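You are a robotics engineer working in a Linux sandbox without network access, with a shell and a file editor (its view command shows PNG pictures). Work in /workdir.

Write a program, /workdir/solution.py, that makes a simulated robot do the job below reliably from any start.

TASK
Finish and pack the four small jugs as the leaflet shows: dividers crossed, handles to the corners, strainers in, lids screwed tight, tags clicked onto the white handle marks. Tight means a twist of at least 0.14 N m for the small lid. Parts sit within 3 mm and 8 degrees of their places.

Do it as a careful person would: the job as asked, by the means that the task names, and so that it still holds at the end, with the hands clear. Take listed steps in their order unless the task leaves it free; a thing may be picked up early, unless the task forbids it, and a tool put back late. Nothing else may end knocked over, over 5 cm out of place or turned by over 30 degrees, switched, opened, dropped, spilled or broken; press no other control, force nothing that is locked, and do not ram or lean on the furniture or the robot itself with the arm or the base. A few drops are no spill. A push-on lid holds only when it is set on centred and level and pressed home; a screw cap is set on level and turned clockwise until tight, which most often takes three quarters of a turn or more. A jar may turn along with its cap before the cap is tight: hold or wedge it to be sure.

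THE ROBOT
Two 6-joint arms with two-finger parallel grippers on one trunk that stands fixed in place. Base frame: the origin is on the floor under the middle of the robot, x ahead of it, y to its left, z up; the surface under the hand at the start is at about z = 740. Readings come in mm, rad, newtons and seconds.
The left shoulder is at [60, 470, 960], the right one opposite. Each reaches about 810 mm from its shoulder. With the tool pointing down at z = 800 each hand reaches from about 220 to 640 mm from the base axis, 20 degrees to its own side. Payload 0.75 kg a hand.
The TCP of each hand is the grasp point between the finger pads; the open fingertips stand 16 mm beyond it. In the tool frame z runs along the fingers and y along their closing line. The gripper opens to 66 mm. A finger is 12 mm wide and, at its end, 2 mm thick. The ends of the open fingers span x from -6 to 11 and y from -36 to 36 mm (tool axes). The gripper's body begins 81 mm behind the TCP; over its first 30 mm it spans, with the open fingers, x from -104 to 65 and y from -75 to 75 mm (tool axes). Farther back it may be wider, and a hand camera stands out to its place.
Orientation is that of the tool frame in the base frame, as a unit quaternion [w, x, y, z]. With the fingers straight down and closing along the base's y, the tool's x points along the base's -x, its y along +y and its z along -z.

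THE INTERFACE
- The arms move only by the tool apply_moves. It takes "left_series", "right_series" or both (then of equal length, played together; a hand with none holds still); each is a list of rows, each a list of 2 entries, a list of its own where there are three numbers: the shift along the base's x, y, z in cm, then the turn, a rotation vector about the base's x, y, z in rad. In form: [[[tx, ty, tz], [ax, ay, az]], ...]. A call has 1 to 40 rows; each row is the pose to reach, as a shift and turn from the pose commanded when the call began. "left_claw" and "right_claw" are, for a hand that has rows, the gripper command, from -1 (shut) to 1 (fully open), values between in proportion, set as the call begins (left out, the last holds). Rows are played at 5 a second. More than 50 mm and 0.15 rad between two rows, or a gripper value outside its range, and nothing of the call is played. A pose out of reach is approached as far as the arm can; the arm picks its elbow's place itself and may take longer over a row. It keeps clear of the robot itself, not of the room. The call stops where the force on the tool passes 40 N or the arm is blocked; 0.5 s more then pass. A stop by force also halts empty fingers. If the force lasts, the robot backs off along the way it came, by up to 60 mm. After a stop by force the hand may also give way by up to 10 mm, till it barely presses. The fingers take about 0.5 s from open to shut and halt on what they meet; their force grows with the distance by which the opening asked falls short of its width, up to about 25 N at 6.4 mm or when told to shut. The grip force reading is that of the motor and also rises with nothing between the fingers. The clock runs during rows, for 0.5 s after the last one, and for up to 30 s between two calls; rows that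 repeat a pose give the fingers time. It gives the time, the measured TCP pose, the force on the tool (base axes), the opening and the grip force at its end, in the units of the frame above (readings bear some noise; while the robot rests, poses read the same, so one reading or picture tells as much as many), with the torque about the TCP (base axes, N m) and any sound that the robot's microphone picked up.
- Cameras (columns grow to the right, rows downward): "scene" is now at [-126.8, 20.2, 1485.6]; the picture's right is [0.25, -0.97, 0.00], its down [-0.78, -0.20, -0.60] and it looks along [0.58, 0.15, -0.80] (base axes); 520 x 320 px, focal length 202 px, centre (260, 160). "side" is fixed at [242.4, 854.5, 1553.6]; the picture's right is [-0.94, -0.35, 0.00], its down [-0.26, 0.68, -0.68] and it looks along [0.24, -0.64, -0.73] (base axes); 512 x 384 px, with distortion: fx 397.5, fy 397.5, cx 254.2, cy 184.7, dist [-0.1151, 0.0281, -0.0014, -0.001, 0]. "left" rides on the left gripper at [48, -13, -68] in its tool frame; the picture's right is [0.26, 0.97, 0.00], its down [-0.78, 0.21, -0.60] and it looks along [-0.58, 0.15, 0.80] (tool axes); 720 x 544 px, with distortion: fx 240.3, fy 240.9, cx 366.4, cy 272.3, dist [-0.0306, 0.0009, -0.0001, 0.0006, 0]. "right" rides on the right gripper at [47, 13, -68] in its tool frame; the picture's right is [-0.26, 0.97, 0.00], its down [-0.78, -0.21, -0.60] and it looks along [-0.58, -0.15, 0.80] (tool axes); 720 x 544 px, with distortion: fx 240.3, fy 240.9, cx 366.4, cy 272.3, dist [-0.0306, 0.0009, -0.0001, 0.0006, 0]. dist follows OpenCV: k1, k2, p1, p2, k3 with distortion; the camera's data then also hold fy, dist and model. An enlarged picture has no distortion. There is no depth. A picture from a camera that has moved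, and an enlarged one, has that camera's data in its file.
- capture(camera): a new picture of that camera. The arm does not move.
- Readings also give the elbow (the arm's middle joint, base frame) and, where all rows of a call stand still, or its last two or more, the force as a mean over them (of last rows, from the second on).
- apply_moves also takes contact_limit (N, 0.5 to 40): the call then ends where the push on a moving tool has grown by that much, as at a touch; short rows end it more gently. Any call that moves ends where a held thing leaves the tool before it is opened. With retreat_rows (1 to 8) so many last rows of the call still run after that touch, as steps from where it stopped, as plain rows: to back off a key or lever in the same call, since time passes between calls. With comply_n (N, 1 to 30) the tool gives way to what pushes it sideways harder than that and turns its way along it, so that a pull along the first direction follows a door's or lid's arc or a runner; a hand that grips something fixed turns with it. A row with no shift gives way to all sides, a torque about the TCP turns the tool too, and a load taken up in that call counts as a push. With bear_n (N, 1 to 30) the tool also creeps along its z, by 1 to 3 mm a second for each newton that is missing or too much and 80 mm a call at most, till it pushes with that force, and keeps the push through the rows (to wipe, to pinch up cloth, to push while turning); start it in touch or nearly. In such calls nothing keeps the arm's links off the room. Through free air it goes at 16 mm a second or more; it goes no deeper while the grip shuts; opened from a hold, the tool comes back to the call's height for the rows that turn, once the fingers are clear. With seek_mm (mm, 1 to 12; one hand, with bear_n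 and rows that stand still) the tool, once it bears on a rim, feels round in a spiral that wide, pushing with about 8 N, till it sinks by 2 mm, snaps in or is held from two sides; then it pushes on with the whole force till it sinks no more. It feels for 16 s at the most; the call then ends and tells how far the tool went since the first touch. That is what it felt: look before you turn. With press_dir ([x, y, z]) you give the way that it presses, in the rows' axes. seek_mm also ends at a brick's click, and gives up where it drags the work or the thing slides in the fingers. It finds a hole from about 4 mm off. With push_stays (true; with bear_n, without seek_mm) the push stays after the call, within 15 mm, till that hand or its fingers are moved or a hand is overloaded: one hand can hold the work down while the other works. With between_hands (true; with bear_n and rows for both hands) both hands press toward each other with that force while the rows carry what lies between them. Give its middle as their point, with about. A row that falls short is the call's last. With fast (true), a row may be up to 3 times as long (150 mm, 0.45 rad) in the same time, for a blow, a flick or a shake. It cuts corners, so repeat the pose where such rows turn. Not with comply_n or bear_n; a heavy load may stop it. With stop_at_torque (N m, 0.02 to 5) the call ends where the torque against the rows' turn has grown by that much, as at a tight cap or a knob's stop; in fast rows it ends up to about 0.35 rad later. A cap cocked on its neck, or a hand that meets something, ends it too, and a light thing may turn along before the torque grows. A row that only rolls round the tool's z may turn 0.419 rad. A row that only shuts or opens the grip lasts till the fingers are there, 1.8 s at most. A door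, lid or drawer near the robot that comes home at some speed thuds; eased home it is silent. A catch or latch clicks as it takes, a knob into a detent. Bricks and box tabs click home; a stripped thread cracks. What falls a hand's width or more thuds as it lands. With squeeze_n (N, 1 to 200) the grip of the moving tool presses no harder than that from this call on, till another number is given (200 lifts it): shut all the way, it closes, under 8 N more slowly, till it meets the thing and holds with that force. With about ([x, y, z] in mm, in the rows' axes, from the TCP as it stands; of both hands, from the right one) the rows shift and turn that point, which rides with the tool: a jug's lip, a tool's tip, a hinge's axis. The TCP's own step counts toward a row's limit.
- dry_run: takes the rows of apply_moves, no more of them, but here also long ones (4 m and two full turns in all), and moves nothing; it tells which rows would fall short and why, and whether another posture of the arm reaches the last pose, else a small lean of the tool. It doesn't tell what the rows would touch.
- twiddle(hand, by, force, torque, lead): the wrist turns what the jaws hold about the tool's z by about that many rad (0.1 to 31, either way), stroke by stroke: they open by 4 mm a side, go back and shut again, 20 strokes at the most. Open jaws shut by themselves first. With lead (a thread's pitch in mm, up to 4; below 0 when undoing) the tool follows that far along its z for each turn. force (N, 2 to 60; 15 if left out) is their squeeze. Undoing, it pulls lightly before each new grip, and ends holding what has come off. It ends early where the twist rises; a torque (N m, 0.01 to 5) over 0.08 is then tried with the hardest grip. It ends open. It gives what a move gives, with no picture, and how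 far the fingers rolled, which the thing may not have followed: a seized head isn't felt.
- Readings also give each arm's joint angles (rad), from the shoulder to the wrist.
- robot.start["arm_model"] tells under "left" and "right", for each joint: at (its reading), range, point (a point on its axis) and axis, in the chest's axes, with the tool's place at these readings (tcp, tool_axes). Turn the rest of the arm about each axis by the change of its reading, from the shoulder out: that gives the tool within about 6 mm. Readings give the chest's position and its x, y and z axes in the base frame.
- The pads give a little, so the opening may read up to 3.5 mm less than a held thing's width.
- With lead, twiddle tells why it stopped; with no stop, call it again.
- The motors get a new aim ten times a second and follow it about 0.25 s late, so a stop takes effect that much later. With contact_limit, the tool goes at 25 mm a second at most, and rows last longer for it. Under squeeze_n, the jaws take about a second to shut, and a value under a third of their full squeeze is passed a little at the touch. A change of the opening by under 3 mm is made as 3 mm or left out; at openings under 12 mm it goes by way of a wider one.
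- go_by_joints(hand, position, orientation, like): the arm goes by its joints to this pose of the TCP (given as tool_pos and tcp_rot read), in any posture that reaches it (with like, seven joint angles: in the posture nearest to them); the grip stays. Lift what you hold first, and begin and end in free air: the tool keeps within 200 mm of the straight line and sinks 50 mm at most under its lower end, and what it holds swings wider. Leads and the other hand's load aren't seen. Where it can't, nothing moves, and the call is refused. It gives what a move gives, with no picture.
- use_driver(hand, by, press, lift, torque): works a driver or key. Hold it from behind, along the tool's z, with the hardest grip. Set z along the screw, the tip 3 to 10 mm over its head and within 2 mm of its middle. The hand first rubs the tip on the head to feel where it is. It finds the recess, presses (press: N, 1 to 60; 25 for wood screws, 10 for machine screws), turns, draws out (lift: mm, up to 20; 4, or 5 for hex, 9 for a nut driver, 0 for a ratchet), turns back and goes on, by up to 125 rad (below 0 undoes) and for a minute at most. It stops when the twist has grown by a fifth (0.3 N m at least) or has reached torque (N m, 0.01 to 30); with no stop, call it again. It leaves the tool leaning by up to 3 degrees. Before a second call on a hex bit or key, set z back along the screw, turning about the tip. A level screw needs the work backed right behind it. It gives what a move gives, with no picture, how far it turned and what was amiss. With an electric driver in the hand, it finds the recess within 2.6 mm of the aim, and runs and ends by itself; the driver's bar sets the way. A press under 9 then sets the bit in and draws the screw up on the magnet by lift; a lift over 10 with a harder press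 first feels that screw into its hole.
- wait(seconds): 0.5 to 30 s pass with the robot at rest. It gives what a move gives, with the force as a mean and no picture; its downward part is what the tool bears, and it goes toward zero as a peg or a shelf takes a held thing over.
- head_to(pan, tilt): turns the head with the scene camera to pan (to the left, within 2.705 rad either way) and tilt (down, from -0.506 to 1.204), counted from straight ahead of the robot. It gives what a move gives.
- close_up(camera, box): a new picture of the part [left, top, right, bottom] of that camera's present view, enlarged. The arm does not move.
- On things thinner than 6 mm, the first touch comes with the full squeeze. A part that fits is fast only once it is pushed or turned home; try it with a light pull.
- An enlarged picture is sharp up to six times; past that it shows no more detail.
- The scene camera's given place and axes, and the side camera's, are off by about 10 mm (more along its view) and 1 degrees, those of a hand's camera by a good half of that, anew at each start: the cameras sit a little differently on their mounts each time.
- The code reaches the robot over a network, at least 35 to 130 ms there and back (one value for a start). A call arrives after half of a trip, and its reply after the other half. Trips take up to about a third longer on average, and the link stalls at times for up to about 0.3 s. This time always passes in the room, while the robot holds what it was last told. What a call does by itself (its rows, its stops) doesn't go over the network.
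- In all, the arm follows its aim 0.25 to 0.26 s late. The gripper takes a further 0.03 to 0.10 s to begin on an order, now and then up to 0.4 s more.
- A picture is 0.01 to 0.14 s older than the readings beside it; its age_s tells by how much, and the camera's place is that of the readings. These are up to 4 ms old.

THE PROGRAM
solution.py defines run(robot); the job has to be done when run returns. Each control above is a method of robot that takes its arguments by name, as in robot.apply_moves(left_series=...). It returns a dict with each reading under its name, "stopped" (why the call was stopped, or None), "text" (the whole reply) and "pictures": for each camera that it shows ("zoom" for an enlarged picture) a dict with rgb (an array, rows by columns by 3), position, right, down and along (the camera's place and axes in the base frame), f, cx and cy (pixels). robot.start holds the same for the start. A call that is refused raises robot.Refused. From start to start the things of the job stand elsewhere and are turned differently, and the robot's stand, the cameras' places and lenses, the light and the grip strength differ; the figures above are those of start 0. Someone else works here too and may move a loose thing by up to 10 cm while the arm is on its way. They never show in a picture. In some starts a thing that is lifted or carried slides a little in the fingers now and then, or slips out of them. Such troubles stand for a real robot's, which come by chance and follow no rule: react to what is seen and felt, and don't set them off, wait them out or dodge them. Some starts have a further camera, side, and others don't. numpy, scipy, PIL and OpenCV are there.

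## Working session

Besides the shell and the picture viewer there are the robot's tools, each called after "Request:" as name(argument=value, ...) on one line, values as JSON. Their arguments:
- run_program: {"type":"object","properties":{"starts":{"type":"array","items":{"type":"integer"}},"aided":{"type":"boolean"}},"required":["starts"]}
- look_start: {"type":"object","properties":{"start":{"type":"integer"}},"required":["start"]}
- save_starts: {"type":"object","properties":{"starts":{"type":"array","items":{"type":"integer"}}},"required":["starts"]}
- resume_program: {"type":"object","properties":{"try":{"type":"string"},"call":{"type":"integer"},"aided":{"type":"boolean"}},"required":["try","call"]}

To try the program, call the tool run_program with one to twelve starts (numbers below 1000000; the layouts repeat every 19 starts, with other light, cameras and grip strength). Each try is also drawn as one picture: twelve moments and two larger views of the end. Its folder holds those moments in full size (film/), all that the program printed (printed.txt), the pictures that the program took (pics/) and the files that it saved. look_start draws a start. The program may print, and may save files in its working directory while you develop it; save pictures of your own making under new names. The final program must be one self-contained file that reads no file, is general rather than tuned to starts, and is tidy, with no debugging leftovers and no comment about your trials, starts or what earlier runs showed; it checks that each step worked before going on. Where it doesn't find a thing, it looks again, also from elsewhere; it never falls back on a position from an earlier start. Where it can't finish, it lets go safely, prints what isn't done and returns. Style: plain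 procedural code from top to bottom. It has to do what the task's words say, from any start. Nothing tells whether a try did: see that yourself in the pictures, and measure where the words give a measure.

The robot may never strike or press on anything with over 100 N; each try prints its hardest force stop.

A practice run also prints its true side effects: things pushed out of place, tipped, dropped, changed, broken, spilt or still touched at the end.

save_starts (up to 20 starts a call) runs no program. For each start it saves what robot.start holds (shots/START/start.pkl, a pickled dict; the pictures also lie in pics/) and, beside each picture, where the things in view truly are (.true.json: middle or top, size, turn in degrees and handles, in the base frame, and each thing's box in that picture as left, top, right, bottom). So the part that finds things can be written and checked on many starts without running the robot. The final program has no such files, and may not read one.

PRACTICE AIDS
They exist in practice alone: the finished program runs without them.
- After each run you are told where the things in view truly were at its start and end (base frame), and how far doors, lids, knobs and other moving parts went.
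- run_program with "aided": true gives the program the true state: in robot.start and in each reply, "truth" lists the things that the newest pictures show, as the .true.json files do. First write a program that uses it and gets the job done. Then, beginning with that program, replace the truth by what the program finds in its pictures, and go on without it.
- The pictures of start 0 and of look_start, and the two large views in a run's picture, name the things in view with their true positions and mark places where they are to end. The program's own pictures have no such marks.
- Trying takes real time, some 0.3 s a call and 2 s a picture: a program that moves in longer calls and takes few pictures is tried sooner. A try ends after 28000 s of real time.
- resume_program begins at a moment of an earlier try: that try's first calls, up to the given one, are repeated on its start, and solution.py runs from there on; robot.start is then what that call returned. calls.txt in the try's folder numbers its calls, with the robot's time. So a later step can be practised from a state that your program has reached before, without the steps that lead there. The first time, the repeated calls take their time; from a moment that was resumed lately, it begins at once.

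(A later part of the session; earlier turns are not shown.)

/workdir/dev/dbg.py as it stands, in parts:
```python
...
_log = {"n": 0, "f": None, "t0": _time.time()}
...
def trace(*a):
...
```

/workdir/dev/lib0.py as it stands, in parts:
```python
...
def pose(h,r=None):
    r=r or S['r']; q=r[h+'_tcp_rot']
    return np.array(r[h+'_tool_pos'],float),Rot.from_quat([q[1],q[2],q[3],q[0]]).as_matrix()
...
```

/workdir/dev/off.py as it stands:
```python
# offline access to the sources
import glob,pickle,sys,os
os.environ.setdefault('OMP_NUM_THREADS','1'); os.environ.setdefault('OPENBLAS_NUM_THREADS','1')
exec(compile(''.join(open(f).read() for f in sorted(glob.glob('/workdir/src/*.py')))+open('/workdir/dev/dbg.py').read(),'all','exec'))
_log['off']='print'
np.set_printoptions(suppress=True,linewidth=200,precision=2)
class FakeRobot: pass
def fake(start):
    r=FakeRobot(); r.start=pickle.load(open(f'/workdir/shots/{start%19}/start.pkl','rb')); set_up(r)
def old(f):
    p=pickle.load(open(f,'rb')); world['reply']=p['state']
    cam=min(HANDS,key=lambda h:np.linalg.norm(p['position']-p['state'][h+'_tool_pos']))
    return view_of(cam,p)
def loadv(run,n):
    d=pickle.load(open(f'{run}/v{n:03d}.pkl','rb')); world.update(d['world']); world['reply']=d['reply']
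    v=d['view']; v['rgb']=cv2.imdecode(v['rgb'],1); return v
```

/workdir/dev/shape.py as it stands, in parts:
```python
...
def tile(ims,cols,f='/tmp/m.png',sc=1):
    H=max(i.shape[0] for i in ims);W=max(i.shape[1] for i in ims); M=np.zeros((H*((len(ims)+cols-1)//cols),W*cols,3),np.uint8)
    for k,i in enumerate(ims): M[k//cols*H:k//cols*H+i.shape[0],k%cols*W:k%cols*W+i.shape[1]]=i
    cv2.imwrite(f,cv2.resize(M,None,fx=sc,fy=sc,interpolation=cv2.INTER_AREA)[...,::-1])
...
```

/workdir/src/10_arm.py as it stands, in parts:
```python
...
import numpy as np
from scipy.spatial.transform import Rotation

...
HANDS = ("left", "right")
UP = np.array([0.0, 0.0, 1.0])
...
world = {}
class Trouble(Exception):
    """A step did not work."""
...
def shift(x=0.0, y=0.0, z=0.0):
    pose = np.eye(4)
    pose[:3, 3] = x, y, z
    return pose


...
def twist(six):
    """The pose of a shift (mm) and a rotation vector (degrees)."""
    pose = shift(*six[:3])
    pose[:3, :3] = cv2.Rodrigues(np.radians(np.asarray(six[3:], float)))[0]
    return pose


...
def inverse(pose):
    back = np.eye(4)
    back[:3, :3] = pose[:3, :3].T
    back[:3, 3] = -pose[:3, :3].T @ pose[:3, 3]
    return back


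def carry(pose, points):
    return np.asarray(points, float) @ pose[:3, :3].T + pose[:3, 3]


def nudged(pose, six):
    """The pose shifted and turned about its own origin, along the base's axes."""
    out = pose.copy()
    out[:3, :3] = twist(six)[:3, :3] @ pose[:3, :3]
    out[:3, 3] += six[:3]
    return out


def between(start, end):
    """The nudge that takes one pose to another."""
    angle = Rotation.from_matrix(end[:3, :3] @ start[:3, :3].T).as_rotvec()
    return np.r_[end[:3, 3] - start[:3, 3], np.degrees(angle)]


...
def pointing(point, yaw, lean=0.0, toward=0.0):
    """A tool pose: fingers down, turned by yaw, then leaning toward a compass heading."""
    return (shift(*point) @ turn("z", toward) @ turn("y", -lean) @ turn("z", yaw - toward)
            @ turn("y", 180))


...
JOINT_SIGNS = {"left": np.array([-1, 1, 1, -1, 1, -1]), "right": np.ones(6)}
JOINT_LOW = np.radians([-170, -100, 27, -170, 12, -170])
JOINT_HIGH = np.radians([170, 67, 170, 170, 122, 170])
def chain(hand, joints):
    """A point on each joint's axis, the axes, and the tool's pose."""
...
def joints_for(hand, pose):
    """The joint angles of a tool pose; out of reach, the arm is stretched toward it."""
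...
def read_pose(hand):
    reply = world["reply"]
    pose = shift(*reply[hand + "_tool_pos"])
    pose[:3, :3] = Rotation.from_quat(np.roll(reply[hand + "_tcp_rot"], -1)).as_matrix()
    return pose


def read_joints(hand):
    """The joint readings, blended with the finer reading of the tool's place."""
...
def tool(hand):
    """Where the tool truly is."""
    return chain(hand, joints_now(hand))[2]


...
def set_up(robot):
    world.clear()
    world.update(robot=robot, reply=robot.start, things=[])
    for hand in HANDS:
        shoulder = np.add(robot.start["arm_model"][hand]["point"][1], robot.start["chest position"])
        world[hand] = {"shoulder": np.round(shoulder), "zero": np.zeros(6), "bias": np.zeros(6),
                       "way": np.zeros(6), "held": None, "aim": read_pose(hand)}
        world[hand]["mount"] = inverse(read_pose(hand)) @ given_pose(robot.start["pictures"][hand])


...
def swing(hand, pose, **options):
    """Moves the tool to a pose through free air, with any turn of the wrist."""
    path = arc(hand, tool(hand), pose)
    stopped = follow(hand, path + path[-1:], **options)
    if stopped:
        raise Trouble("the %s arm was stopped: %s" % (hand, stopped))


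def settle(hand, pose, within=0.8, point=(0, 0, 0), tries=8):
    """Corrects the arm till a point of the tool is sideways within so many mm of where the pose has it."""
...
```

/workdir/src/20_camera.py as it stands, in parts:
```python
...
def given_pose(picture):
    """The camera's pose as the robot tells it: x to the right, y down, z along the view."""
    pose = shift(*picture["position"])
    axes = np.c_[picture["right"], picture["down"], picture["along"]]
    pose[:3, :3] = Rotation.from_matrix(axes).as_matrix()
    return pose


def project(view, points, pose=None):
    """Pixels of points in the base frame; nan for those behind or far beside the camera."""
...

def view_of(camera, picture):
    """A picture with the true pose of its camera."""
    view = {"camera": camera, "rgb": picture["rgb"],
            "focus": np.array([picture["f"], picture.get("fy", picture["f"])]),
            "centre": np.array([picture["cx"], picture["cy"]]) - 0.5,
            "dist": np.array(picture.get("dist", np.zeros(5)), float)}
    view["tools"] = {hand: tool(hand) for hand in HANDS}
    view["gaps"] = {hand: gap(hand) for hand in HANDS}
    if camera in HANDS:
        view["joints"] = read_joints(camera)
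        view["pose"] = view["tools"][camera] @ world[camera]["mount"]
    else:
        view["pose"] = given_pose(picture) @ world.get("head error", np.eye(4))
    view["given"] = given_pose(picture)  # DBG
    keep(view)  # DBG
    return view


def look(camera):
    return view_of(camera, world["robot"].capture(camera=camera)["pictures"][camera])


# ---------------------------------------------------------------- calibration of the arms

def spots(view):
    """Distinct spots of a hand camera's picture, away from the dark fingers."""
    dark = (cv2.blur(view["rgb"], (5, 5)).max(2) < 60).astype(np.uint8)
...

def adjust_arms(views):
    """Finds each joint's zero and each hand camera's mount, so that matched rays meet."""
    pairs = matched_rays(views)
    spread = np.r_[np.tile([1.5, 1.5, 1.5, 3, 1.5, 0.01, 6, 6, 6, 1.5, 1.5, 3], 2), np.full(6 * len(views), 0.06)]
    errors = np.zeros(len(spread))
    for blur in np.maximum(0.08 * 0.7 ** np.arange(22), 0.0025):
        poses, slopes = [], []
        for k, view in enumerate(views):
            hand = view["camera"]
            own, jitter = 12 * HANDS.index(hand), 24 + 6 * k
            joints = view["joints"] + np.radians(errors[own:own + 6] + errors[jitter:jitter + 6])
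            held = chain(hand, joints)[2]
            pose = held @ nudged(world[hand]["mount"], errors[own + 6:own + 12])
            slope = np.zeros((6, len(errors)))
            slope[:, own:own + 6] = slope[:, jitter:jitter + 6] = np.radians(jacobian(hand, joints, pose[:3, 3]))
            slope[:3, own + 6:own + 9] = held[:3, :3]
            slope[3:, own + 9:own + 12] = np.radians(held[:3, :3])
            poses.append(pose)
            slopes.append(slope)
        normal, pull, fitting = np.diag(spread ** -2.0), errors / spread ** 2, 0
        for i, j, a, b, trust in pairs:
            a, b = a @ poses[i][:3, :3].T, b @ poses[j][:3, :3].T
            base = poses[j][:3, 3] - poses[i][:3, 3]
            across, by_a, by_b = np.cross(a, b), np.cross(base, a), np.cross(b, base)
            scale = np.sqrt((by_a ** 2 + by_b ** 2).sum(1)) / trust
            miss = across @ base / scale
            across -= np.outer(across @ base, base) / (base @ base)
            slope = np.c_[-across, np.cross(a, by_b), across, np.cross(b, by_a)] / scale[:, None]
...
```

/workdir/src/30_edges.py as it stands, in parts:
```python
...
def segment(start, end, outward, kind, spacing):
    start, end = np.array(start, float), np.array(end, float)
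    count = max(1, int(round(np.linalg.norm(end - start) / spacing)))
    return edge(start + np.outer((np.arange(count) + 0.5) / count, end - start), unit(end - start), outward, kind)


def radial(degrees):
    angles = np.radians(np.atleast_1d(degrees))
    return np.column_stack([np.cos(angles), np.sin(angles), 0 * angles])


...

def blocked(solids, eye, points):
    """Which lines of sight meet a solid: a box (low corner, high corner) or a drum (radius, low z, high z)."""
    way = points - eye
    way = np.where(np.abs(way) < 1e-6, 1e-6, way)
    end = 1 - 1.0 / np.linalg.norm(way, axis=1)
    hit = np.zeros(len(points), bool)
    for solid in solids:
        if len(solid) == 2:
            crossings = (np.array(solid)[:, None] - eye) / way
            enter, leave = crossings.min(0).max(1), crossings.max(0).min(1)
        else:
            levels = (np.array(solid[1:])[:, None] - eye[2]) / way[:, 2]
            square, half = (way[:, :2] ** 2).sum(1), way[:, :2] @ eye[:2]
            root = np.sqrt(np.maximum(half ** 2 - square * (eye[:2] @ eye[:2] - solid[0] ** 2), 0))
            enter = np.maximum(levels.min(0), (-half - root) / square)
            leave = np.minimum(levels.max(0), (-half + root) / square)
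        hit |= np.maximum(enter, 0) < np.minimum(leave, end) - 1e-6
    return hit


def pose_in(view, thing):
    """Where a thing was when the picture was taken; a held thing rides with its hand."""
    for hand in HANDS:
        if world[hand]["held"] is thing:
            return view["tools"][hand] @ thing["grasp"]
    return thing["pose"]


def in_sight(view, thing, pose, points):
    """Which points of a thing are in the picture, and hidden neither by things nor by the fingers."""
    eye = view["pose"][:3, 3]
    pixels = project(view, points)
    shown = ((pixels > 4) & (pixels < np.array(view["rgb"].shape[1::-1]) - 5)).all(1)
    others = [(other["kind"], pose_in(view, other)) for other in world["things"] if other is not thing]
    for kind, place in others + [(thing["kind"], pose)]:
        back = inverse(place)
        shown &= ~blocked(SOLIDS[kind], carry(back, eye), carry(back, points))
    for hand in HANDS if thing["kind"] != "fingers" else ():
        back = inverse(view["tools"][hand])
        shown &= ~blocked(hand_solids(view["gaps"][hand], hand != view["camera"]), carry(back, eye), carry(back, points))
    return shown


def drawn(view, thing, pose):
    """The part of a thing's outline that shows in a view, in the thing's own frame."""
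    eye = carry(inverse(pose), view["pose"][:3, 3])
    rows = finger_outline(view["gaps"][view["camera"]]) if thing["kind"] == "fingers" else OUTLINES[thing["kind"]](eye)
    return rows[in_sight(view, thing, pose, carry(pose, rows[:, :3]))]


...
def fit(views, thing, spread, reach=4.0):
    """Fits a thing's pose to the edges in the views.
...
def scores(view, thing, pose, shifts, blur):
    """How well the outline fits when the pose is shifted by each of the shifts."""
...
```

```bash
cd /workdir && grep -n "keys" -B2 -A2 runs/002_start0/solution.py; grep -n "taken" -B3 -A3 runs/00*/printed.txt | cut -c1-250 | head -30
```

```text
6-        Image.fromarray(r['pictures'][key]['rgb']).save(name+'.png')
7-    r=robot.apply_moves(left_series=[[[-1.0*i,3*i,0.5*i],[0,0,0]] for i in range(1,9)], right_series=[[[-0.5*i,-3*i,0],[0,0,0]] for i in range(1,9)])
8:    print(r['text']); print(r.keys(), r['pictures'].keys())
9-    r=robot.head_to(pan=0.15,tilt=0.7)
10:    print(r['text']); print(r.keys(), r['pictures'].keys())
11-    r=robot.capture(camera='scene')
12-    print(r['text'])
runs/002_start0/printed.txt-42-chest axes: [[1.0, 0.0, 0.0], [0.0, 1.0, 0.0], [0.0, 0.0, 1.0]]
runs/002_start0/printed.txt-43-head pan, tilt: [0.152, 0.7]
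runs/002_start0/printed.txt-44-dict_keys(['stopped', 'text', 't', 'left_tool_pos', 'left_tcp_rot', 'left_ft_force', 'left_moment', 'left_finger_gap', 'left_gripper_force', 'left_joint angles', 'left_elbow', 'right_tool_pos', 'right_tcp_rot', 'right_f
runs/002_start0/printed.txt:45:taken
runs/002_start0/printed.txt-46-3.64 times; it has an f, cx and cy of its own {'position': array([-111.6,   14.5, 1506.5]), 'right': array([ 0.1508, -0.9886,  0.    ]), 'down': array([-0.6363, -0.097 , -0.7653]), 'along': array([ 0.7565,  0.1154, -0.6
runs/002_start0/printed.txt-47-5.72 times; it has an f, cx and cy of its own {'position': array([-111.6,   14.5, 1506.5]), 'right': array([ 0.1507, -0.9886,  0.    ]), 'down': array([-0.6363, -0.097 , -0.7653]), 'along': array([ 0.7566,  0.1154, -0.6
runs/002_start0/printed.txt-48-5.00 times; it has an f, cx and cy of its own {'position': array([-111.6,   14.5, 1506.5]), 'right': array([ 0.1507, -0.9886,  0.    ]), 'down': array([-0.6363, -0.097 , -0.7653]), 'along': array([ 0.7566,  0.1154, -0.6
```

```bash
cd /workdir && python - <<'E'
import re
p='src/10_arm.py'; s=open(p).read()
s=s.replace('from scipy.spatial.transform import Rotation','from scipy.spatial import ConvexHull\nfrom scipy.spatial.transform import Rotation')
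s=s.replace('''        world[hand] = {"shoulder": np.round(shoulder), "zero": np.zeros(6), "bias": np.zeros(6),
                       "way": np.zeros(6), "held": None, "aim": read_pose(hand)}
        world[hand]["mount"] = inverse(read_pose(hand)) @ given_pose(robot.start["pictures"][hand])
''','''        arm = world[hand] = {"shoulder": np.round(shoulder), "zero": np.zeros(6), "bias": np.zeros(6),
                             "way": np.zeros(6), "held": None, "aim": read_pose(hand)}
        camera = given_pose(robot.start["pictures"][hand])
        arm["mount"] = inverse(tool(hand)) @ camera
        arm["mount"][:3, 3] = CAMERA_SEAT[hand]
        arm["given mount"] = arm["mount"]
        arm["given offset"] = shift(*(carry(tool(hand), CAMERA_SEAT[hand]) - camera[:3, 3]))
''')
s=s.replace('''JOINT_LOW =''','''CAMERA_SEAT = {"left": (47.55, -12.55, -67.5), "right": (47.55, 12.55, -67.5)}
JOINT_LOW =''')
open(p,'w').write(s)
p='src/20_camera.py'; s=open(p).read()
s=s.replace('''        view["joints"] = read_joints(camera)
        view["pose"] = view["tools"][camera] @ world[camera]["mount"]
''','''        arm = world[camera]
        view["joints"] = joints_for(camera, arm["given offset"] @ given_pose(picture) @ inverse(arm["given mount"]))
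        view["tools"][camera] = chain(camera, view["joints"] + arm["zero"])[2]
        view["pose"] = view["tools"][camera] @ arm["mount"]
''')
s=s.replace('''

# ---------------------------------------------------------------- calibration of the arms
''','''

def look_closely(camera, point, radius):
    """An enlarged picture of what a hand's camera sees within a radius of a point."""
    lens = view_of(camera, None)


# ---------------------------------------------------------------- calibration of the arms
''') if 0 else s
s=s.replace('def adjust_arms(views):\n    """Finds each joint\'s zero and each hand camera\'s mount, so that matched rays meet."""',
 'def adjust_arms(views, known):\n    """Finds each joint\'s zero and each hand camera\'s mount, so that matched rays meet.\n\n    known: for each hand, the information matrix of its mount.\n    """')
s=s.replace('''    spread = np.r_[np.tile([1.5, 1.5, 1.5, 3, 1.5, 0.01, 6, 6, 6, 1.5, 1.5, 3], 2), np.full(6 * len(views), 0.06)]
    errors = np.zeros(len(spread))
''','''    spread = np.r_[np.tile([1.5, 1.5, 1.5, 3, 1.5, 2, 6, 6, 6, 0.6, 0.6, 0.6], 2), np.full(6 * len(views), 0.06)]
    prior, errors = np.diag(spread ** -2.0), np.zeros(len(spread))
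    prior[6:12, 6:12] += known["left"]
    prior[18:24, 18:24] += known["right"]
''')
s=s.replace('pose = held @ nudged(world[hand]["mount"], errors[own + 6:own + 12])','pose = held @ twist(errors[own + 6:own + 12]) @ world[hand]["mount"]')
s=s.replace('''            slope[3:, own + 9:own + 12] = np.radians(held[:3, :3])
''','''            slope[:3, own + 9:own + 12] = np.radians(np.cross(held[:3, :3].T, pose[:3, 3] - held[:3, 3]).T)
            slope[3:, own + 9:own + 12] = np.radians(held[:3, :3])
''')
s=s.replace('normal, pull, fitting = np.diag(spread ** -2.0), errors / spread ** 2, 0','normal, pull, fitting = prior.copy(), prior @ errors, 0')
open(p,'w').write(s)
p='src/30_edges.py'; s=open(p).read()
a=s.index('def blocked'); b=s.index('def pose_in')
s=s[:a]+'''def hull(points):
    """A convex solid, as its planes."""
    return np.unique(ConvexHull(np.array(points, float)).equations.round(5), axis=0)


def box(low, high):
    return hull(list(itertools.product(*zip(low, high))))


def turned(*profile):
    """A convex solid with a profile of (z, radius) pairs."""
    return hull(np.concatenate([radius * radial(np.arange(0, 360, 20)) + z * UP for z, radius in profile]))


def blocked(solids, pose, eye, points):
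    """Which lines of sight meet one of the solids."""
    back = inverse(pose)
    eye, way = carry(back, eye), (points - eye) @ pose[:3, :3]
    end = 1 - 1.0 / np.linalg.norm(way, axis=1)
    hit = np.zeros(len(points), bool)
    for planes in solids:
        closing = way @ planes[:, :3].T + 1e-9
        crossing = -(planes[:, :3] @ eye + planes[:, 3]) / closing
        enter = np.where(closing < 0, crossing, 0).max(1)
        hit |= enter < np.minimum(np.where(closing > 0, crossing, 1).min(1), end)
    return hit


'''+s[b:]
a=s.index('    others = [(other["kind"]'); b=s.index('def drawn')
s=s[:a]+'''    if thing["kind"] == "fingers":
        return shown
    bodies = [(SOLIDS[other["kind"]], pose_in(view, other)) for other in world["things"] if other is not thing]
    for hand in HANDS:
        bodies += hand_solids(view["tools"][hand], view["gaps"][hand], hand != view["camera"])
    for solids, place in bodies + [(SOLIDS[thing["kind"]], pose)]:
        shown &= ~blocked(solids, place, eye, points)
    return shown


'''+s[b:]
open(p,'w').write(s)
E
cat > src/40_shapes.py <<'E'


# ---------------------------------------------------------------- shapes

TIP = 16.0                      # the fingertips' z in the tool's frame
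PAD_BACK, PAD_FRONT = -1.55, 8.4
PAD = (PAD_BACK + PAD_FRONT) / 2


def finger_section(depth):
    """The corners of the left finger at a depth behind its tip, with the fingers shut."""
    return [(x, y, TIP - depth) for x in (PAD_BACK - 0.356 * depth, PAD_FRONT + 0.2 * depth)
            for y in (0.1 * depth, 1.9 + 0.443 * depth)]


FINGER_CORNERS = (finger_section(0) + finger_section(62),
                  finger_section(34) + finger_section(62) + [(x, y, z) for x, z in ((26, -32), (26, -48), (20, -81), (-22, -81))
                                                             for y in (7, 32)])
FINGER = {side: [hull(np.array(corners) * (1, side, 1)) for corners in FINGER_CORNERS] for side in (1, -1)}
HAND_BODY = (((-104, -75, -111), (65, 75, -81)), ((30, -35, -90), (68, 35, -58)), ((-45, -45, -230), (45, 45, -111)))
BODY = [box(*corners) for corners in HAND_BODY]


def hand_solids(pose, opening, whole):
    return [(FINGER[side], pose @ shift(y=side * opening / 2)) for side in (1, -1)] + [(BODY, pose)] * whole


def finger_outline(opening):
    rows = []
    for side in (1, -1):
        near, far, farther = ((np.array(finger_section(depth)) + (0, opening / 2, 0)) * (1, side, 1) for depth in (0, 28, 50))
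        rows += [segment(near[3], far[3], (0.3, side, 0.3), "dark", 2), segment(near[0], farther[0], (-1, -side, 0), "dark", 3),
                 segment(near[0], near[2], (0, -side, 1), "dark", 1.5)]
    return np.concatenate(rows)


SOLIDS, OUTLINES = {}, {}
E
cat > src/50_calibrate.py <<'E'


# ---------------------------------------------------------------- calibration

# Places of the tool (x, y, z, yaw, lean, toward) from which the hand cameras see the table from many sides.
SURVEY = {"left": ((380, 40, 1015, -32, 18, -139), (372, 0, 1000, -26, 25, -98), (420, 200, 1000, 40, 20, 0),
                   (550, 165, 985, 14, 12, -22), (540, 227, 992, -93, 19, 53), (384, 208, 1047, -81, 28, 8),
                   (460, 450, 1000, -22, 24, -90), (524, 495, 1000, -33, 23, -53)),
          "right": ((331, -132, 944, 41, 6, -22), (411, -73, 941, 79, 11, 13), (506, -135, 922, 8, 29, 121),
                    (521, -153, 905, 72, 17, -38), (510, -284, 1012, 61, 27, 55), (390, -172, 1028, -2, 18, -43))}
REST = {"left": pointing((260, 520, 1080), 0), "right": pointing((250, -440, 1020), 0)}


def adjust_mount(hand, views):
    """Sets a hand camera's mount so that the fingers are where its pictures show them."""
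    fingers, arm = {"kind": "fingers", "pose": np.eye(4)}, world[hand]
    for reach, step in ((18, 1.5), (1.5, 0.5)):
        own = [dict(view, pose=arm["mount"]) for view in views]
        grid = np.arange(-reach, reach + 0.1, step)
        shifts = np.array(list(itertools.product(grid, grid, grid)))
        total = sum(scores(view, fingers, np.eye(4), shifts, 1.6 * step) for view in own)
        arm["mount"] = shift(*-shifts[total.argmax()]) @ arm["mount"]
    nudge, information, found = fit([dict(view, pose=arm["mount"]) for view in views], fingers, (3, 3, 3, 0.5, 0.5, 0.5), 1.5)
    if found < 0.4:
        raise Trouble("the %s camera does not show its fingers" % hand)
    arm["mount"] = inverse(twist(nudge)) @ arm["mount"]
    return information / len(views)


def calibrate():
    """Measures how the joints' readings and the hand cameras' mounts are off."""
    views, known = [], {}
    for hand in HANDS:
        swing(hand, REST[hand])
    for hand in HANDS:
        for k, place in enumerate(SURVEY[hand]):
            swing(hand, pointing(place[:3], *place[3:]), claw=-0.1 if k % 3 == 1 else 1.0)
            views.append(look(hand))
        swing(hand, REST[hand], claw=1.0)
        known[hand] = adjust_mount(hand, [view for view in views if view["camera"] == hand])
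    errors, fitting = adjust_arms(views, known)
    if fitting < 200:
        raise Trouble("the hand cameras show too little to measure the arms")
    for hand, error in zip(HANDS, errors):
        world[hand]["zero"] = np.radians(error[:6])
        world[hand]["mount"] = twist(error[6:]) @ world[hand]["mount"]
        trace("mount", hand, between(world[hand]["given mount"], world[hand]["mount"]))  # DBG
    for view in views:
        hand = view["camera"]
        view["tools"][hand] = chain(hand, view["joints"] + world[hand]["zero"])[2]
        view["pose"] = view["tools"][hand] @ world[hand]["mount"]
    return views
E
cat > /tmp/a.py <<'E'
exec(open('dev/off.py').read()); exec(open('dev/shape.py').read())
import time
for st in (3,8):
    fake(st); run=f'runs/005_start{st}'
    allv=[f for h in HANDS for f in sorted(glob.glob(f'{run}/{h}*.pkl'))]
    for S in ([0,8,10,12,22,24,32,2,36,50,54,55,56,58],range(1,60,4)):
        fake(st)
        views=[old(allv[k]) for k in S]; t=time.time()
        known={h:adjust_mount(h,[v for v in views if v['camera']==h]) for h in HANDS}; print(time.time()-t)
        print([between(world[h]['given mount'],world[h]['mount']) for h in HANDS])
        e,n=adjust_arms(views,known); print('sd',np.sqrt(np.diag(world['cov'])))
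        e,n=adjust_arms(views,{h:np.diag([0,0,0,0,0,100]) for h in HANDS}); print('sd',np.sqrt(np.diag(world['cov'])))
E
time python /tmp/a.py
```

```text
fit fingers [None, None, None, None, None, None, None, None] [ 0.01 -0.22  0.33  0.63 -0.35 -0.18] sd [0.04 0.05 0.09 0.12 0.14 0.1 ] found 625/656
fit fingers [None, None, None, None, None, None] [-0.18 -0.37  0.58  0.31  0.25 -0.24] sd [0.05 0.05 0.12 0.13 0.15 0.09] found 458/492
6.712170839309692
[array([ 3.12,  6.18,  4.42, -0.63,  0.35,  0.18]), array([-2.54, -3.33, -3.93, -0.31, -0.25,  0.24])]
arms 1920 2259 [-0.87 -0.06  0.04  2.86 -0.92  0.66  0.02  0.02 -0.02  0.07  0.18  0.05  1.2   0.24 -0.32 -3.33 -1.18 -0.57  0.02 -0.02 -0.04 -0.05  0.08 -0.04] 0.01
sd [0.13 0.21 0.25 0.09 0.17 0.22 0.1  0.1  0.25 0.1  0.07 0.16 0.14 0.29 0.37 0.13 0.21 0.25 0.1  0.1  0.28 0.12 0.12 0.14]
arms 1926 2259 [-0.89 -0.05  0.07  2.86 -0.96  0.68 -0.27 -0.34  0.34  0.04  0.21  0.    1.19  0.38 -0.36 -3.31 -1.17 -0.59  0.43 -0.52 -1.15 -0.09  0.07 -0.  ] 0.01
sd [0.15 0.23 0.27 0.09 0.17 0.17 0.73 0.62 1.52 0.11 0.09 0.1  0.14 0.31 0.37 0.13 0.22 0.24 0.93 0.62 1.6  0.14 0.14 0.1 ]
fit fingers [None, None, None, None, None, None, None, None, None] [ 0.01 -0.2   0.34  0.64 -0.38 -0.14] sd [0.04 0.05 0.09 0.11 0.13 0.1 ] found 692/738
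fit fingers [None, None, None, None, None, None] [-0.18 -0.36  0.56  0.33  0.27 -0.22] sd [0.04 0.05 0.12 0.13 0.15 0.09] found 476/492
6.903830289840698
[array([ 3.1 ,  6.12,  4.4 , -0.64,  0.38,  0.14]), array([-2.53, -3.38, -3.9 , -0.33, -0.27,  0.22])]
arms 1942 2262 [-1.08 -0.14  0.25  2.91 -1.04  0.61  0.02  0.04 -0.02  0.13  0.12  0.09  1.22 -0.04  0.1  -3.24 -1.34 -0.48  0.03 -0.02 -0.07 -0.09  0.15 -0.05] 0.01
sd [0.29 0.31 0.43 0.14 0.39 0.24 0.1  0.11 0.25 0.09 0.09 0.16 0.2  0.56 0.69 0.14 0.35 0.29 0.09 0.1  0.27 0.16 0.16 0.15]
arms 1946 2262 [-1.05 -0.26  0.14  2.87 -0.86  0.73 -0.07 -0.07  1.37  0.14  0.14  0.    1.22  0.14 -0.02 -3.2  -1.21 -0.48 -0.08  0.12 -3.18 -0.16  0.18 -0.  ] 0.01
sd [0.3  0.34 0.49 0.15 0.47 0.21 0.89 0.91 2.93 0.13 0.15 0.1  0.24 0.61 0.72 0.15 0.39 0.3  1.37 1.2  3.45 0.19 0.24 0.1 ]
fit fingers [None, None, None, None, None, None, None, None] [-0.19  0.25  0.6  -0.19  0.17  0.02] sd [0.04 0.04 0.1  0.11 0.13 0.08] found 618/656
fit fingers [None, None, None, None, None, None] [-0.04 -0.28  0.55 -0.98  0.19 -0.44] sd [0.05 0.06 0.13 0.14 0.16 0.11] found 441/492
5.518441438674927
[array([-2.61, -0.55, -0.01,  0.19, -0.17, -0.02]), array([ 4.71, -2.64, -1.72,  0.98, -0.19,  0.44])]
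arms 2052 2434 [ 1.92 -0.03 -0.15 -5.16 -0.07  0.68  0.05  0.05 -0.11  0.15  0.08  0.11  0.32  0.09  0.17 -1.17 -1.64 -2.86  0.02 -0.03 -0.02 -0.09  0.06 -0.08] 0.02
sd [0.1  0.2  0.24 0.08 0.15 0.18 0.09 0.09 0.26 0.08 0.08 0.13 0.12 0.23 0.29 0.12 0.18 0.25 0.11 0.11 0.29 0.12 0.11 0.17]
arms 2049 2434 [ 1.91  0.03 -0.24 -5.15 -0.02  0.82  0.55  0.51 -1.06  0.19  0.04  0.    0.35  0.03  0.18 -1.19 -1.63 -2.92  0.25 -0.06  0.24 -0.09  0.05 -0.01] 0.01
sd [0.12 0.24 0.26 0.09 0.16 0.16 0.7  0.55 1.53 0.09 0.1  0.1  0.13 0.26 0.32 0.12 0.21 0.2  0.93 0.59 1.52 0.13 0.14 0.1 ]
fit fingers [None, None, None, None, None, None, None, None, None] [-0.19  0.27  0.62 -0.18  0.15  0.05] sd [0.04 0.04 0.1  0.11 0.13 0.08] found 704/738
fit fingers [None, None, None, None, None, None] [-0.05 -0.28  0.05 -1.01  0.17 -0.46] sd [0.05 0.06 0.12 0.13 0.16 0.11] found 477/492
6.500821352005005
[array([-2.65, -0.6 , -0.04,  0.18, -0.15, -0.05]), array([ 4.68, -2.58, -1.73,  1.01, -0.17,  0.46])]
arms 2527 2833 [ 1.89  0.03 -0.53 -5.23  0.38  0.79  0.02  0.01 -0.04  0.07  0.03  0.04  0.47 -0.04  0.2  -1.25 -1.47 -2.54  0.01 -0.05 -0.02 -0.18 -0.04 -0.13] 0.01
sd [0.21 0.25 0.39 0.14 0.36 0.21 0.09 0.1  0.26 0.09 0.1  0.14 0.16 0.51 0.64 0.13 0.34 0.28 0.1  0.1  0.27 0.14 0.14 0.17]
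arms 2524 2833 [ 1.88  0.11 -0.56 -5.16  0.36  0.79  0.63 -0.11  0.09  0.05 -0.05  0.    0.48 -0.13  0.27 -1.29 -1.55 -2.71 -0.15 -0.13  1.79 -0.22 -0.02 -0.01] 0.01
sd [0.23 0.28 0.44 0.16 0.44 0.21 0.87 0.76 2.55 0.11 0.15 0.1  0.2  0.54 0.66 0.14 0.35 0.26 1.13 0.82 2.71 0.16 0.19 0.1 ]
real	1m34.213s
user	1m33.933s
sys	0m5.370s
```

```bash
cd /workdir && python - <<'E'
p='src/10_arm.py'; s=open(p).read()
s=s.replace('''        arm["given mount"] = arm["mount"]
''','''        arm["given mount"], arm["lens"] = arm["mount"], lens_of(robot.start["pictures"][hand])
''')
open(p,'w').write(s)
p='src/20_camera.py'; s=open(p).read()
s=s.replace('''def view_of(camera, picture):
    """A picture with the true pose of its camera."""
    view = {"camera": camera, "rgb": picture["rgb"],
            "focus": np.array([picture["f"], picture.get("fy", picture["f"])]),
            "centre": np.array([picture["cx"], picture["cy"]]) - 0.5,
            "dist": np.array(picture.get("dist", np.zeros(5)), float)}
''','''def lens_of(picture):
    return {"focus": np.array([picture["f"], picture.get("fy", picture["f"])]),
            "centre": np.array([picture["cx"], picture["cy"]]) - 0.5,
            "dist": np.array(picture.get("dist", np.zeros(5)), float),
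            "size": np.array(picture["rgb"].shape[1::-1])}


def view_of(camera, picture):
    """A picture with the true pose of its camera."""
    view = dict(lens_of(picture), camera=camera, rgb=picture["rgb"])
''')
s=s.replace('''def look(camera):
    return view_of(camera, world["robot"].capture(camera=camera)["pictures"][camera])
''','''def look(camera, points=None):
    """A new view; given points, it is enlarged as far as they all stay in it."""
    if points is not None:
        lens = world[camera]["lens"]
        pixels = np.clip(np.nan_to_num(project(lens, points, tool(camera) @ world[camera]["mount"])), 0, lens["size"])
        half = lens["size"] / 2 * max(0.25, (np.ptp(pixels, axis=0) / lens["size"]).max())
        if half[0] < 0.4 * lens["size"][0]:
            middle = np.clip((pixels.min(0) + pixels.max(0)) / 2, half, lens["size"] - half)
            corners = [int(value) for value in np.r_[middle - half, middle + half]]
            return view_of(camera, world["robot"].close_up(camera=camera, box=corners)["pictures"]["zoom"])
    return view_of(camera, world["robot"].capture(camera=camera)["pictures"][camera])
''')
open(p,'w').write(s)
p='src/30_edges.py'; s=open(p).read()
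s=s.replace('np.array(view["rgb"].shape[1::-1]) - 5','view["size"] - 5')
open(p,'w').write(s)
E
cat >> dev/dbg.py <<'E'
class _Counted:
    """counts calls, keeps truth"""
    def __init__(s, robot): s._r = robot; s.start = robot.start; s.Refused = robot.Refused
    def __getattr__(s, name):
        f = getattr(s._r, name)
        def call(**kw):
            r = f(**kw); _log["call"] = _log.get("call", 0) + 1
            if r.get("truth"): _log["truth"] = r["truth"]
            _log["last"] = r
            return r
        return call
def checkpoint(name):
    if _log.get("off"): return
    st = {k: world[k] for k in world if k not in ("robot", "reply", "cov")}
    _pickle.dump({"world": st, "call": _log.get("call", 0), "n": _log["n"], "reply": {k: v for k, v in world["reply"].items() if k not in ("pictures", "arm_model")}}, open("cp_%s.pkl" % name, "wb"))
    trace("checkpoint", name, "call", _log.get("call", 0))
def begin(robot):
    """dev entry: set up afresh or from an embedded checkpoint"""
    robot = _Counted(robot)
    if _RESUME is None:
        set_up(robot); return None
    import base64
    d = _pickle.loads(base64.b64decode(_RESUME)); world.clear(); world.update(d["world"]); world.update(robot=robot, reply=d["reply"])
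    _log["call"] = d["call"]; _log["n"] = d["n"]
    return d
_RESUME = None
E
cat > mk.py <<'E'
#!/usr/bin/env python
"""mk.py main.py [checkpoint.pkl] : dev build;  mk.py final : final build"""
import sys,glob,base64,pickle,re
src=''.join(open(f).read() for f in sorted(glob.glob('src/*.py')))
if sys.argv[1]=='final':
    out=''.join(l for l in src.splitlines(True) if not l.rstrip().endswith('# DBG'))
else:
    out=src+open('dev/dbg.py').read()
    if len(sys.argv)>2:
        b=open(sys.argv[2],'rb').read(); out+='_RESUME=%r\n'%base64.b64encode(b).decode(); print('resume at call',pickle.loads(b)['call'])
    out+=open(sys.argv[1]).read()
compile(out,'solution.py','exec'); open('solution.py','w').write(out); print(len(out.splitlines()),'lines')
E
cat > dev/e2.py <<'E'
def run(robot):
    begin(robot); robot=world['robot']; T={}
    def note():
        for t in _log.get('truth') or []: T[(t['name'],round(t['centre'][0]/30),round(t['centre'][1]/30))]=t
    calibrate(); checkpoint('cal'); trace(list(_log['last'].keys()))
    world['reply']=robot.head_to(pan=0.25,tilt=0.72); look('scene'); note(); trace(list(_log['last'].keys()))
    view_of('scene',robot.close_up(camera='scene',box=[130,80,390,240])['pictures']['zoom']); note(); trace(list(_log['last'].keys()))
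    for h,ps in (('left',[(520,520,1090,0,0,0),(500,220,1060,0,0,0)]),('right',[(420,-40,980,0,0,0),(420,-230,980,0,0,0),(540,-150,980,0,10,0)])):
        for p in ps:
            P=pointing(p[:3],*p[3:]); swing(h,P); trace('miss',between(P,tool(h))); settle(h,P); look(h); note()
        swing(h,REST[h])
    checkpoint('end'); _pickle.dump(list(T.values()),open('truth.pkl','wb'))
E
python mk.py dev/e2.py
```

```text
861 lines
```

Request:
run_program(starts=[0,6], aided=true)

```text
start 0: the program ran to its end; ended at 116 s after 67 calls; force stops 0; side effects: none; picture: runs/008_start0/film.png
truly, at the start (base frame, mm): display carton middle [489.0, 194.0, 790.0], turned -90.0 degrees; card divider middle [535.0, -90.0, 785.0], turned -90.0 degrees; card divider middle [618.0, -72.0, 785.0], turned -99.0 degrees; small jug middle [383.0, 412.0, 826.0], turned -2.0 degrees; tea strainer middle [404.0, 26.0, 767.0], turned -86.0 degrees; small jug middle [353.0, 533.0, 826.0], turned -5.0 degrees; tea strainer middle [407.0, -57.0, 767.0], turned -103.0 degrees; small jug middle [566.0, 418.0, 826.0], turned 19.0 degrees; tea strainer middle [412.0, -131.0, 767.0], turned -92.0 degrees; small jug middle [632.0, 583.0, 826.0], turned -9.0 degrees; tea strainer middle [515.0, -258.0, 767.0], turned -88.0 degrees; small lid middle [311.0, 36.0, 756.0], turned 38.0 degrees; clip tag middle [460.0, -14.0, 780.0], turned -90.0 degrees; small lid middle [311.0, -52.0, 756.0], turned 32.0 degrees; clip tag middle [460.0, -68.0, 780.0], turned -90.0 degrees; small lid middle [312.0, -141.0, 756.0], turned 43.0 degrees
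truly, at the end (base frame, mm): display carton middle [489.0, 194.0, 790.0], turned -90.0 degrees; card divider middle [535.0, -90.0, 785.0], turned -90.0 degrees; card divider middle [618.0, -72.0, 785.0], turned -99.0 degrees; small jug middle [383.0, 412.0, 826.0], turned -2.0 degrees; tea strainer middle [404.0, 26.0, 767.0], turned -86.0 degrees; small jug middle [353.0, 533.0, 826.0], turned -5.0 degrees; tea strainer middle [407.0, -57.0, 767.0], turned -103.0 degrees; small jug middle [566.0, 418.0, 826.0], turned 19.0 degrees; tea strainer middle [412.0, -131.0, 767.0], turned -92.0 degrees; small jug middle [632.0, 583.0, 826.0], turned -9.0 degrees; tea strainer middle [515.0, -258.0, 767.0], turned -88.0 degrees; small lid middle [311.0, 36.0, 756.0], turned 38.0 degrees; clip tag middle [460.0, -14.0, 780.0], turned -90.0 degrees; small lid middle [311.0, -52.0, 756.0], turned 32.0 degrees; clip tag middle [460.0, -68.0, 780.0], turned -90.0 degrees; small lid middle [312.0, -141.0, 756.0], turned 43.0 degrees

start 6: the program ran to its end; ended at 117 s after 63 calls; force stops 0; side effects: none; picture: runs/008_start6/film.png
truly, at the start (base frame, mm): display carton middle [460.0, 210.0, 790.0], turned -90.0 degrees; card divider middle [519.0, -78.0, 785.0], turned -93.0 degrees; card divider middle [608.0, -102.0, 785.0], turned -86.0 degrees; small jug middle [354.0, 442.0, 826.0], turned -6.0 degrees; tea strainer middle [403.0, 16.0, 767.0], turned -90.0 degrees; small jug middle [352.0, 592.0, 826.0], turned 36.0 degrees; tea strainer middle [397.0, -57.0, 767.0], turned -90.0 degrees; small jug middle [548.0, 437.0, 826.0], turned 29.0 degrees; tea strainer middle [406.0, -129.0, 767.0], turned -66.0 degrees; small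 jug middle [599.0, 605.0, 826.0], turned 5.0 degrees; tea strainer middle [401.0, -216.0, 767.0], turned -104.0 degrees; small lid middle [311.0, 36.0, 756.0], turned 38.0 degrees; clip tag middle [460.0, -14.0, 780.0], turned -90.0 degrees; small lid middle [311.0, -52.0, 756.0], turned 32.0 degrees; clip tag middle [460.0, -68.0, 780.0], turned -90.0 degrees; small lid middle [312.0, -141.0, 756.0], turned 43.0 degrees
truly, at the end (base frame, mm): display carton middle [460.0, 210.0, 790.0], turned -90.0 degrees; card divider middle [519.0, -78.0, 785.0], turned -93.0 degrees; card divider middle [608.0, -102.0, 785.0], turned -86.0 degrees; small jug middle [354.0, 442.0, 826.0], turned -6.0 degrees; tea strainer middle [403.0, 16.0, 767.0], turned -90.0 degrees; small jug middle [352.0, 592.0, 826.0], turned 36.0 degrees; tea strainer middle [397.0, -57.0, 767.0], turned -90.0 degrees; small jug middle [548.0, 437.0, 826.0], turned 29.0 degrees; tea strainer middle [406.0, -129.0, 767.0], turned -66.0 degrees; small jug middle [599.0, 605.0, 826.0], turned 5.0 degrees; tea strainer middle [401.0, -216.0, 767.0], turned -104.0 degrees; small lid middle [311.0, 36.0, 756.0], turned 38.0 degrees; clip tag middle [460.0, -14.0, 780.0], turned -90.0 degrees; small lid middle [311.0, -52.0, 756.0], turned 32.0 degrees; clip tag middle [460.0, -68.0, 780.0], turned -90.0 degrees; small lid middle [312.0, -141.0, 756.0], turned 43.0 degrees
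```

```bash
cd /workdir; cut -c1-260 runs/008_start0/log.txt | grep -v view | sed -n '1,8p;19,60p'; grep -E "arms|mount" runs/008_start6/log.txt
```

```text
3.0 play left 12 {} at [ 259.93  518.64 1081.6 ] lag [-1.74 -1.52 -2.57 -1.05  0.34 -0.24] F [-0.4, -0.3, -3.4] M [0.05, -0.18, 0.03] gap 66.00 0.10 
6.0 play right 12 {} at [ 245.99 -440.22 1025.49] lag [-3.99  0.21  4.72  0.93  0.2   0.03] F [5.3, 0.5, 3.9] M [-0.02, 0.16, 0.0] gap 66.00 0.00 
9.7 play left 16 {'left_claw': 1.0} at [ 378.16   35.59 1017.36] lag [ 0.2  -1.81 -5.87  0.09  0.26  0.56] F [-10.2, 10.1, -4.7] M [-0.08, -0.17, 0.05] gap 66.00 0.00 
11.5 play left 6 {'left_claw': -0.1} at [ 371.54    0.64 1003.75] lag [  2.56   0.31 -16.66   0.8    1.28   0.2 ] F [8.8, -10.7, 1.4] M [0.18, 0.02, -0.06] gap 29.90 0.00 
15.6 play left 17 {'left_claw': 1.0} at [ 419.27  200.6  1004.52] lag [-0.69 -0.47 -6.51  0.83  0.22 -0.32] F [6.9, -7.0, 0.9] M [0.05, 0.17, 0.06] gap 66.00 0.00 
18.6 play left 12 {'left_claw': 1.0} at [546.98 163.08 987.3 ] lag [-4.01 -1.31 -3.27  0.16 -0.14  0.1 ] F [-10.6, 7.0, -4.2] M [-0.06, -0.21, -0.02] gap 66.00 0.10 
23.4 play left 21 {'left_claw': -0.1} at [ 537.88  228.82 1002.47] lag [ 0.1   0.46 -6.47 -0.24  2.46  0.34] F [-6.5, 5.5, -3.7] M [-0.2, -0.07, -0.05] gap 29.90 0.00 
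26.5 play left 12 {'left_claw': 1.0} at [ 386.85  205.98 1049.6 ] lag [ 3.17 -2.26 -4.17  0.58  2.41 -0.26] F [5.3, -6.4, 2.0] M [0.03, 0.16, 0.05] gap 66.00 0.00 
63.5 play right 12 {'right_claw': 1.0} at [ 248.18 -437.51 1023.12] lag [-1.31  3.52  6.1   0.71  0.07  0.23] F [5.3, 1.5, 1.3] M [0.01, -0.11, 0.0] gap 66.00 0.00 
63.5 fit fingers [9, 10, 11, 12, 13, 14] [-0.31  0.06  1.06  0.74 -0.08  0.18] sd [0.06 0.05 0.14 0.14 0.18 0.12] found 439/492
63.5 arms 1970 2363 [-1.4  -0.2  -0.08  3.   -0.13 -1.1   0.01  0.01 -0.01  0.04  0.05  0.02 -0.99  0.1  -0.9   1.22  3.9  -2.47  0.03 -0.04 -0.04 -0.12  0.15 -0.1 ] 0.01
63.5 mount left [ 5.86 -1.31  2.32  0.24 -0.22 -0.  ]
63.5 mount right [ 4.62  2.58 -4.05 -0.86  0.23 -0.27]
63.5 checkpoint cal call 32
63.5 ['stopped', 'text', 't', 'left_tool_pos', 'left_tcp_rot', 'left_ft_force', 'left_moment', 'left_finger_gap', 'left_gripper_force', 'left_joint angles', 'left_elbow', 'right_tool_pos', 'right_tcp_rot', 'right_ft_force', 'right_moment', 'right_finger_gap', 
77.6 ['stopped', 'text', 'taken', 'truth', 'pictures']
77.6 ['stopped', 'text', '2.00 times; it has an f, cx and cy of its own', 'truth', 'pictures']
80.3 play left 10 {} at [ 519.37  521.33 1093.97] lag [-1.35  2.25  0.26 -0.76  0.41  0.08] F [-10.3, -0.9, -5.7] M [0.09, -0.13, 0.03] gap 66.00 0.00 
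80.3 miss [-0.63  1.33  3.97 -0.07 -0.2   0.32]
80.3 settle left [ 0.63 -1.33 -3.97] [ 0.07  0.2  -0.32]
81.2 play left 2 {} at [ 521.36  521.64 1089.55] lag [ 0.16  2.88  3.07 -1.01 -0.22  0.17] F [0.2, 1.1, 1.6] M [-0.06, -0.07, -0.05] gap 66.00 0.10 
81.2 settle left [-1.36 -1.64  0.45] [ 0.06  0.34 -0.04]
82.2 play left 2 {} at [ 519.6   518.99 1089.47] lag [ 4.31  2.2  -8.36 -1.17  1.13 -0.04] F [4.9, 0.4, -0.3] M [-0.07, -0.17, -0.04] gap 66.00 0.00 
82.2 settle left [0.4  1.01 0.53] [ 0.03 -0.29 -0.06]
83.1 play left 2 {} at [ 520.48  519.75 1089.96] lag [ 3.45  0.63 -8.64 -1.03  1.34  0.07] F [9.8, 1.7, 3.9] M [-0.1, 0.17, -0.03] gap 66.00 0.00 
83.1 settle left [-0.48  0.25  0.04] [-0.12  0.09 -0.14]
86.0 play left 11 {} at [ 501.29  218.96 1063.01] lag [ 1.44  0.99 -0.35 -0.38  0.27 -0.33] F [-11.0, 5.8, -5.5] M [-0.03, -0.17, 0.04] gap 66.00 0.00 
86.0 miss [ 1.29 -1.04  3.01 -0.19 -0.69 -0.12]
86.0 settle left [-1.29  1.04 -3.01] [0.19 0.69 0.12]
86.9 play left 2 {} at [ 499.85  220.98 1057.54] lag [  4.09  -1.32 -12.61   0.28   1.15  -0.39] F [11.8, -6.2, 2.6] M [0.02, 0.04, 0.0] gap 66.00 0.00 
86.9 settle left [ 0.15 -0.98  2.46] [-0.26 -0.09 -0.02]
87.9 play left 2 {} at [ 500.93  219.25 1061.33] lag [ 1.34 -0.29 -1.45 -0.43  0.   -0.13] F [-11.2, 6.0, -6.2] M [-0.02, -0.19, 0.0] gap 66.00 0.00 
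87.9 settle left [-0.93  0.75 -1.33] [ 0.34  0.43 -0.31]
88.8 play left 2 {} at [ 499.77  220.68 1058.59] lag [ 1.86 -1.06  0.72 -0.7  -0.22  0.3 ] F [1.5, 0.0, 2.8] M [-0.11, -0.07, -0.04] gap 66.00 0.20 
88.8 settle left [ 0.23 -0.68  1.41] [-0.23 -0.22 -0.39]
92.3 play left 14 {} at [ 259.49  520.97 1077.06] lag [ 2.58  0.35  1.18 -0.9  -0.29 -0.19] F [4.1, 0.5, 2.3] M [0.03, -0.16, 0.03] gap 66.00 0.10 
95.8 play right 15 {} at [419.73 -40.16 976.04] lag [-2.86 -1.72 -4.82 -0.38  0.55  0.11] F [-9.3, -12.2, -3.7] M [0.15, -0.05, -0.01] gap 66.00 0.10 
95.8 miss [-0.27 -0.16 -3.96 -0.25 -0.52 -0.31]
95.8 settle right [0.27 0.16 3.96] [0.25 0.52 0.31]
96.8 play right 2 {} at [420.78 -39.4  982.19] lag [-2.34 -0.2  -1.79 -0.14  0.15 -0.25] F [-9.4, -10.8, -3.8] M [0.04, -0.19, 0.0] gap 66.00 0.10 
96.8 settle right [-0.78 -0.6  -2.19] [-0.29  0.4   0.39]
97.8 play right 2 {} at [419.71 -39.35 969.61] lag [-1.65  1.33 -8.65 -0.2   0.38 -0.14] F [3.2, 5.8, 1.7] M [0.11, -0.15, -0.04] gap 66.00 0.10 
97.8 settle right [ 0.29 -0.65 10.39] [ 0.49 -0.69 -0.06]
98.7 play right 2 {} at [419.12 -40.63 989.44] lag [ -3.47   1.   -18.63  -1.27   1.55   0.02] F [3.1, 2.6, -3.4] M [-0.03, 0.17, 0.02] gap 66.00 0.10 
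98.7 settle right [ 0.88  0.63 -9.44] [-0.5   0.5  -0.07]
99.7 play right 2 {} at [420.15 -40.1  978.71] lag [-2.79 -0.64 -0.48 -0.08  0.12 -0.11] F [-9.1, -11.9, -3.8] M [0.14, -0.1, 0.01] gap 66.00 0.00 
99.7 settle right [-0.15  0.1   1.29] [ 0.17 -0.03 -0.04]
101.7 play right 7 {} at [ 421.67 -233.29  980.44] lag [-0.38 -2.59 -4.79 -0.17  1.09 -0.34] F [8.4, 6.4, 0.6] M [-0.05, 0.12, -0.04] gap 66.00 0.10 
101.7 miss [ 1.67 -3.29  0.44  0.34 -0.11 -0.47]
101.7 settle right [-1.67  3.29 -0.44] [-0.34  0.11  0.47]
66.6 arms 1209 1383 [-0.91 -0.05 -0.08  2.79 -0.21  1.07  0.01  0.02 -0.    0.16 -0.    0.09  0.75  0.19 -0.51 -1.89  0.06 -0.38 -0.    0.01 -0.02  0.01 -0.08  0.01] 0.01
66.6 mount left [ 1.82  0.44 -7.09  0.59 -0.11  0.25]
66.6 mount right [ 3.19 -1.36 -8.9   0.24 -0.02  0.09]
```

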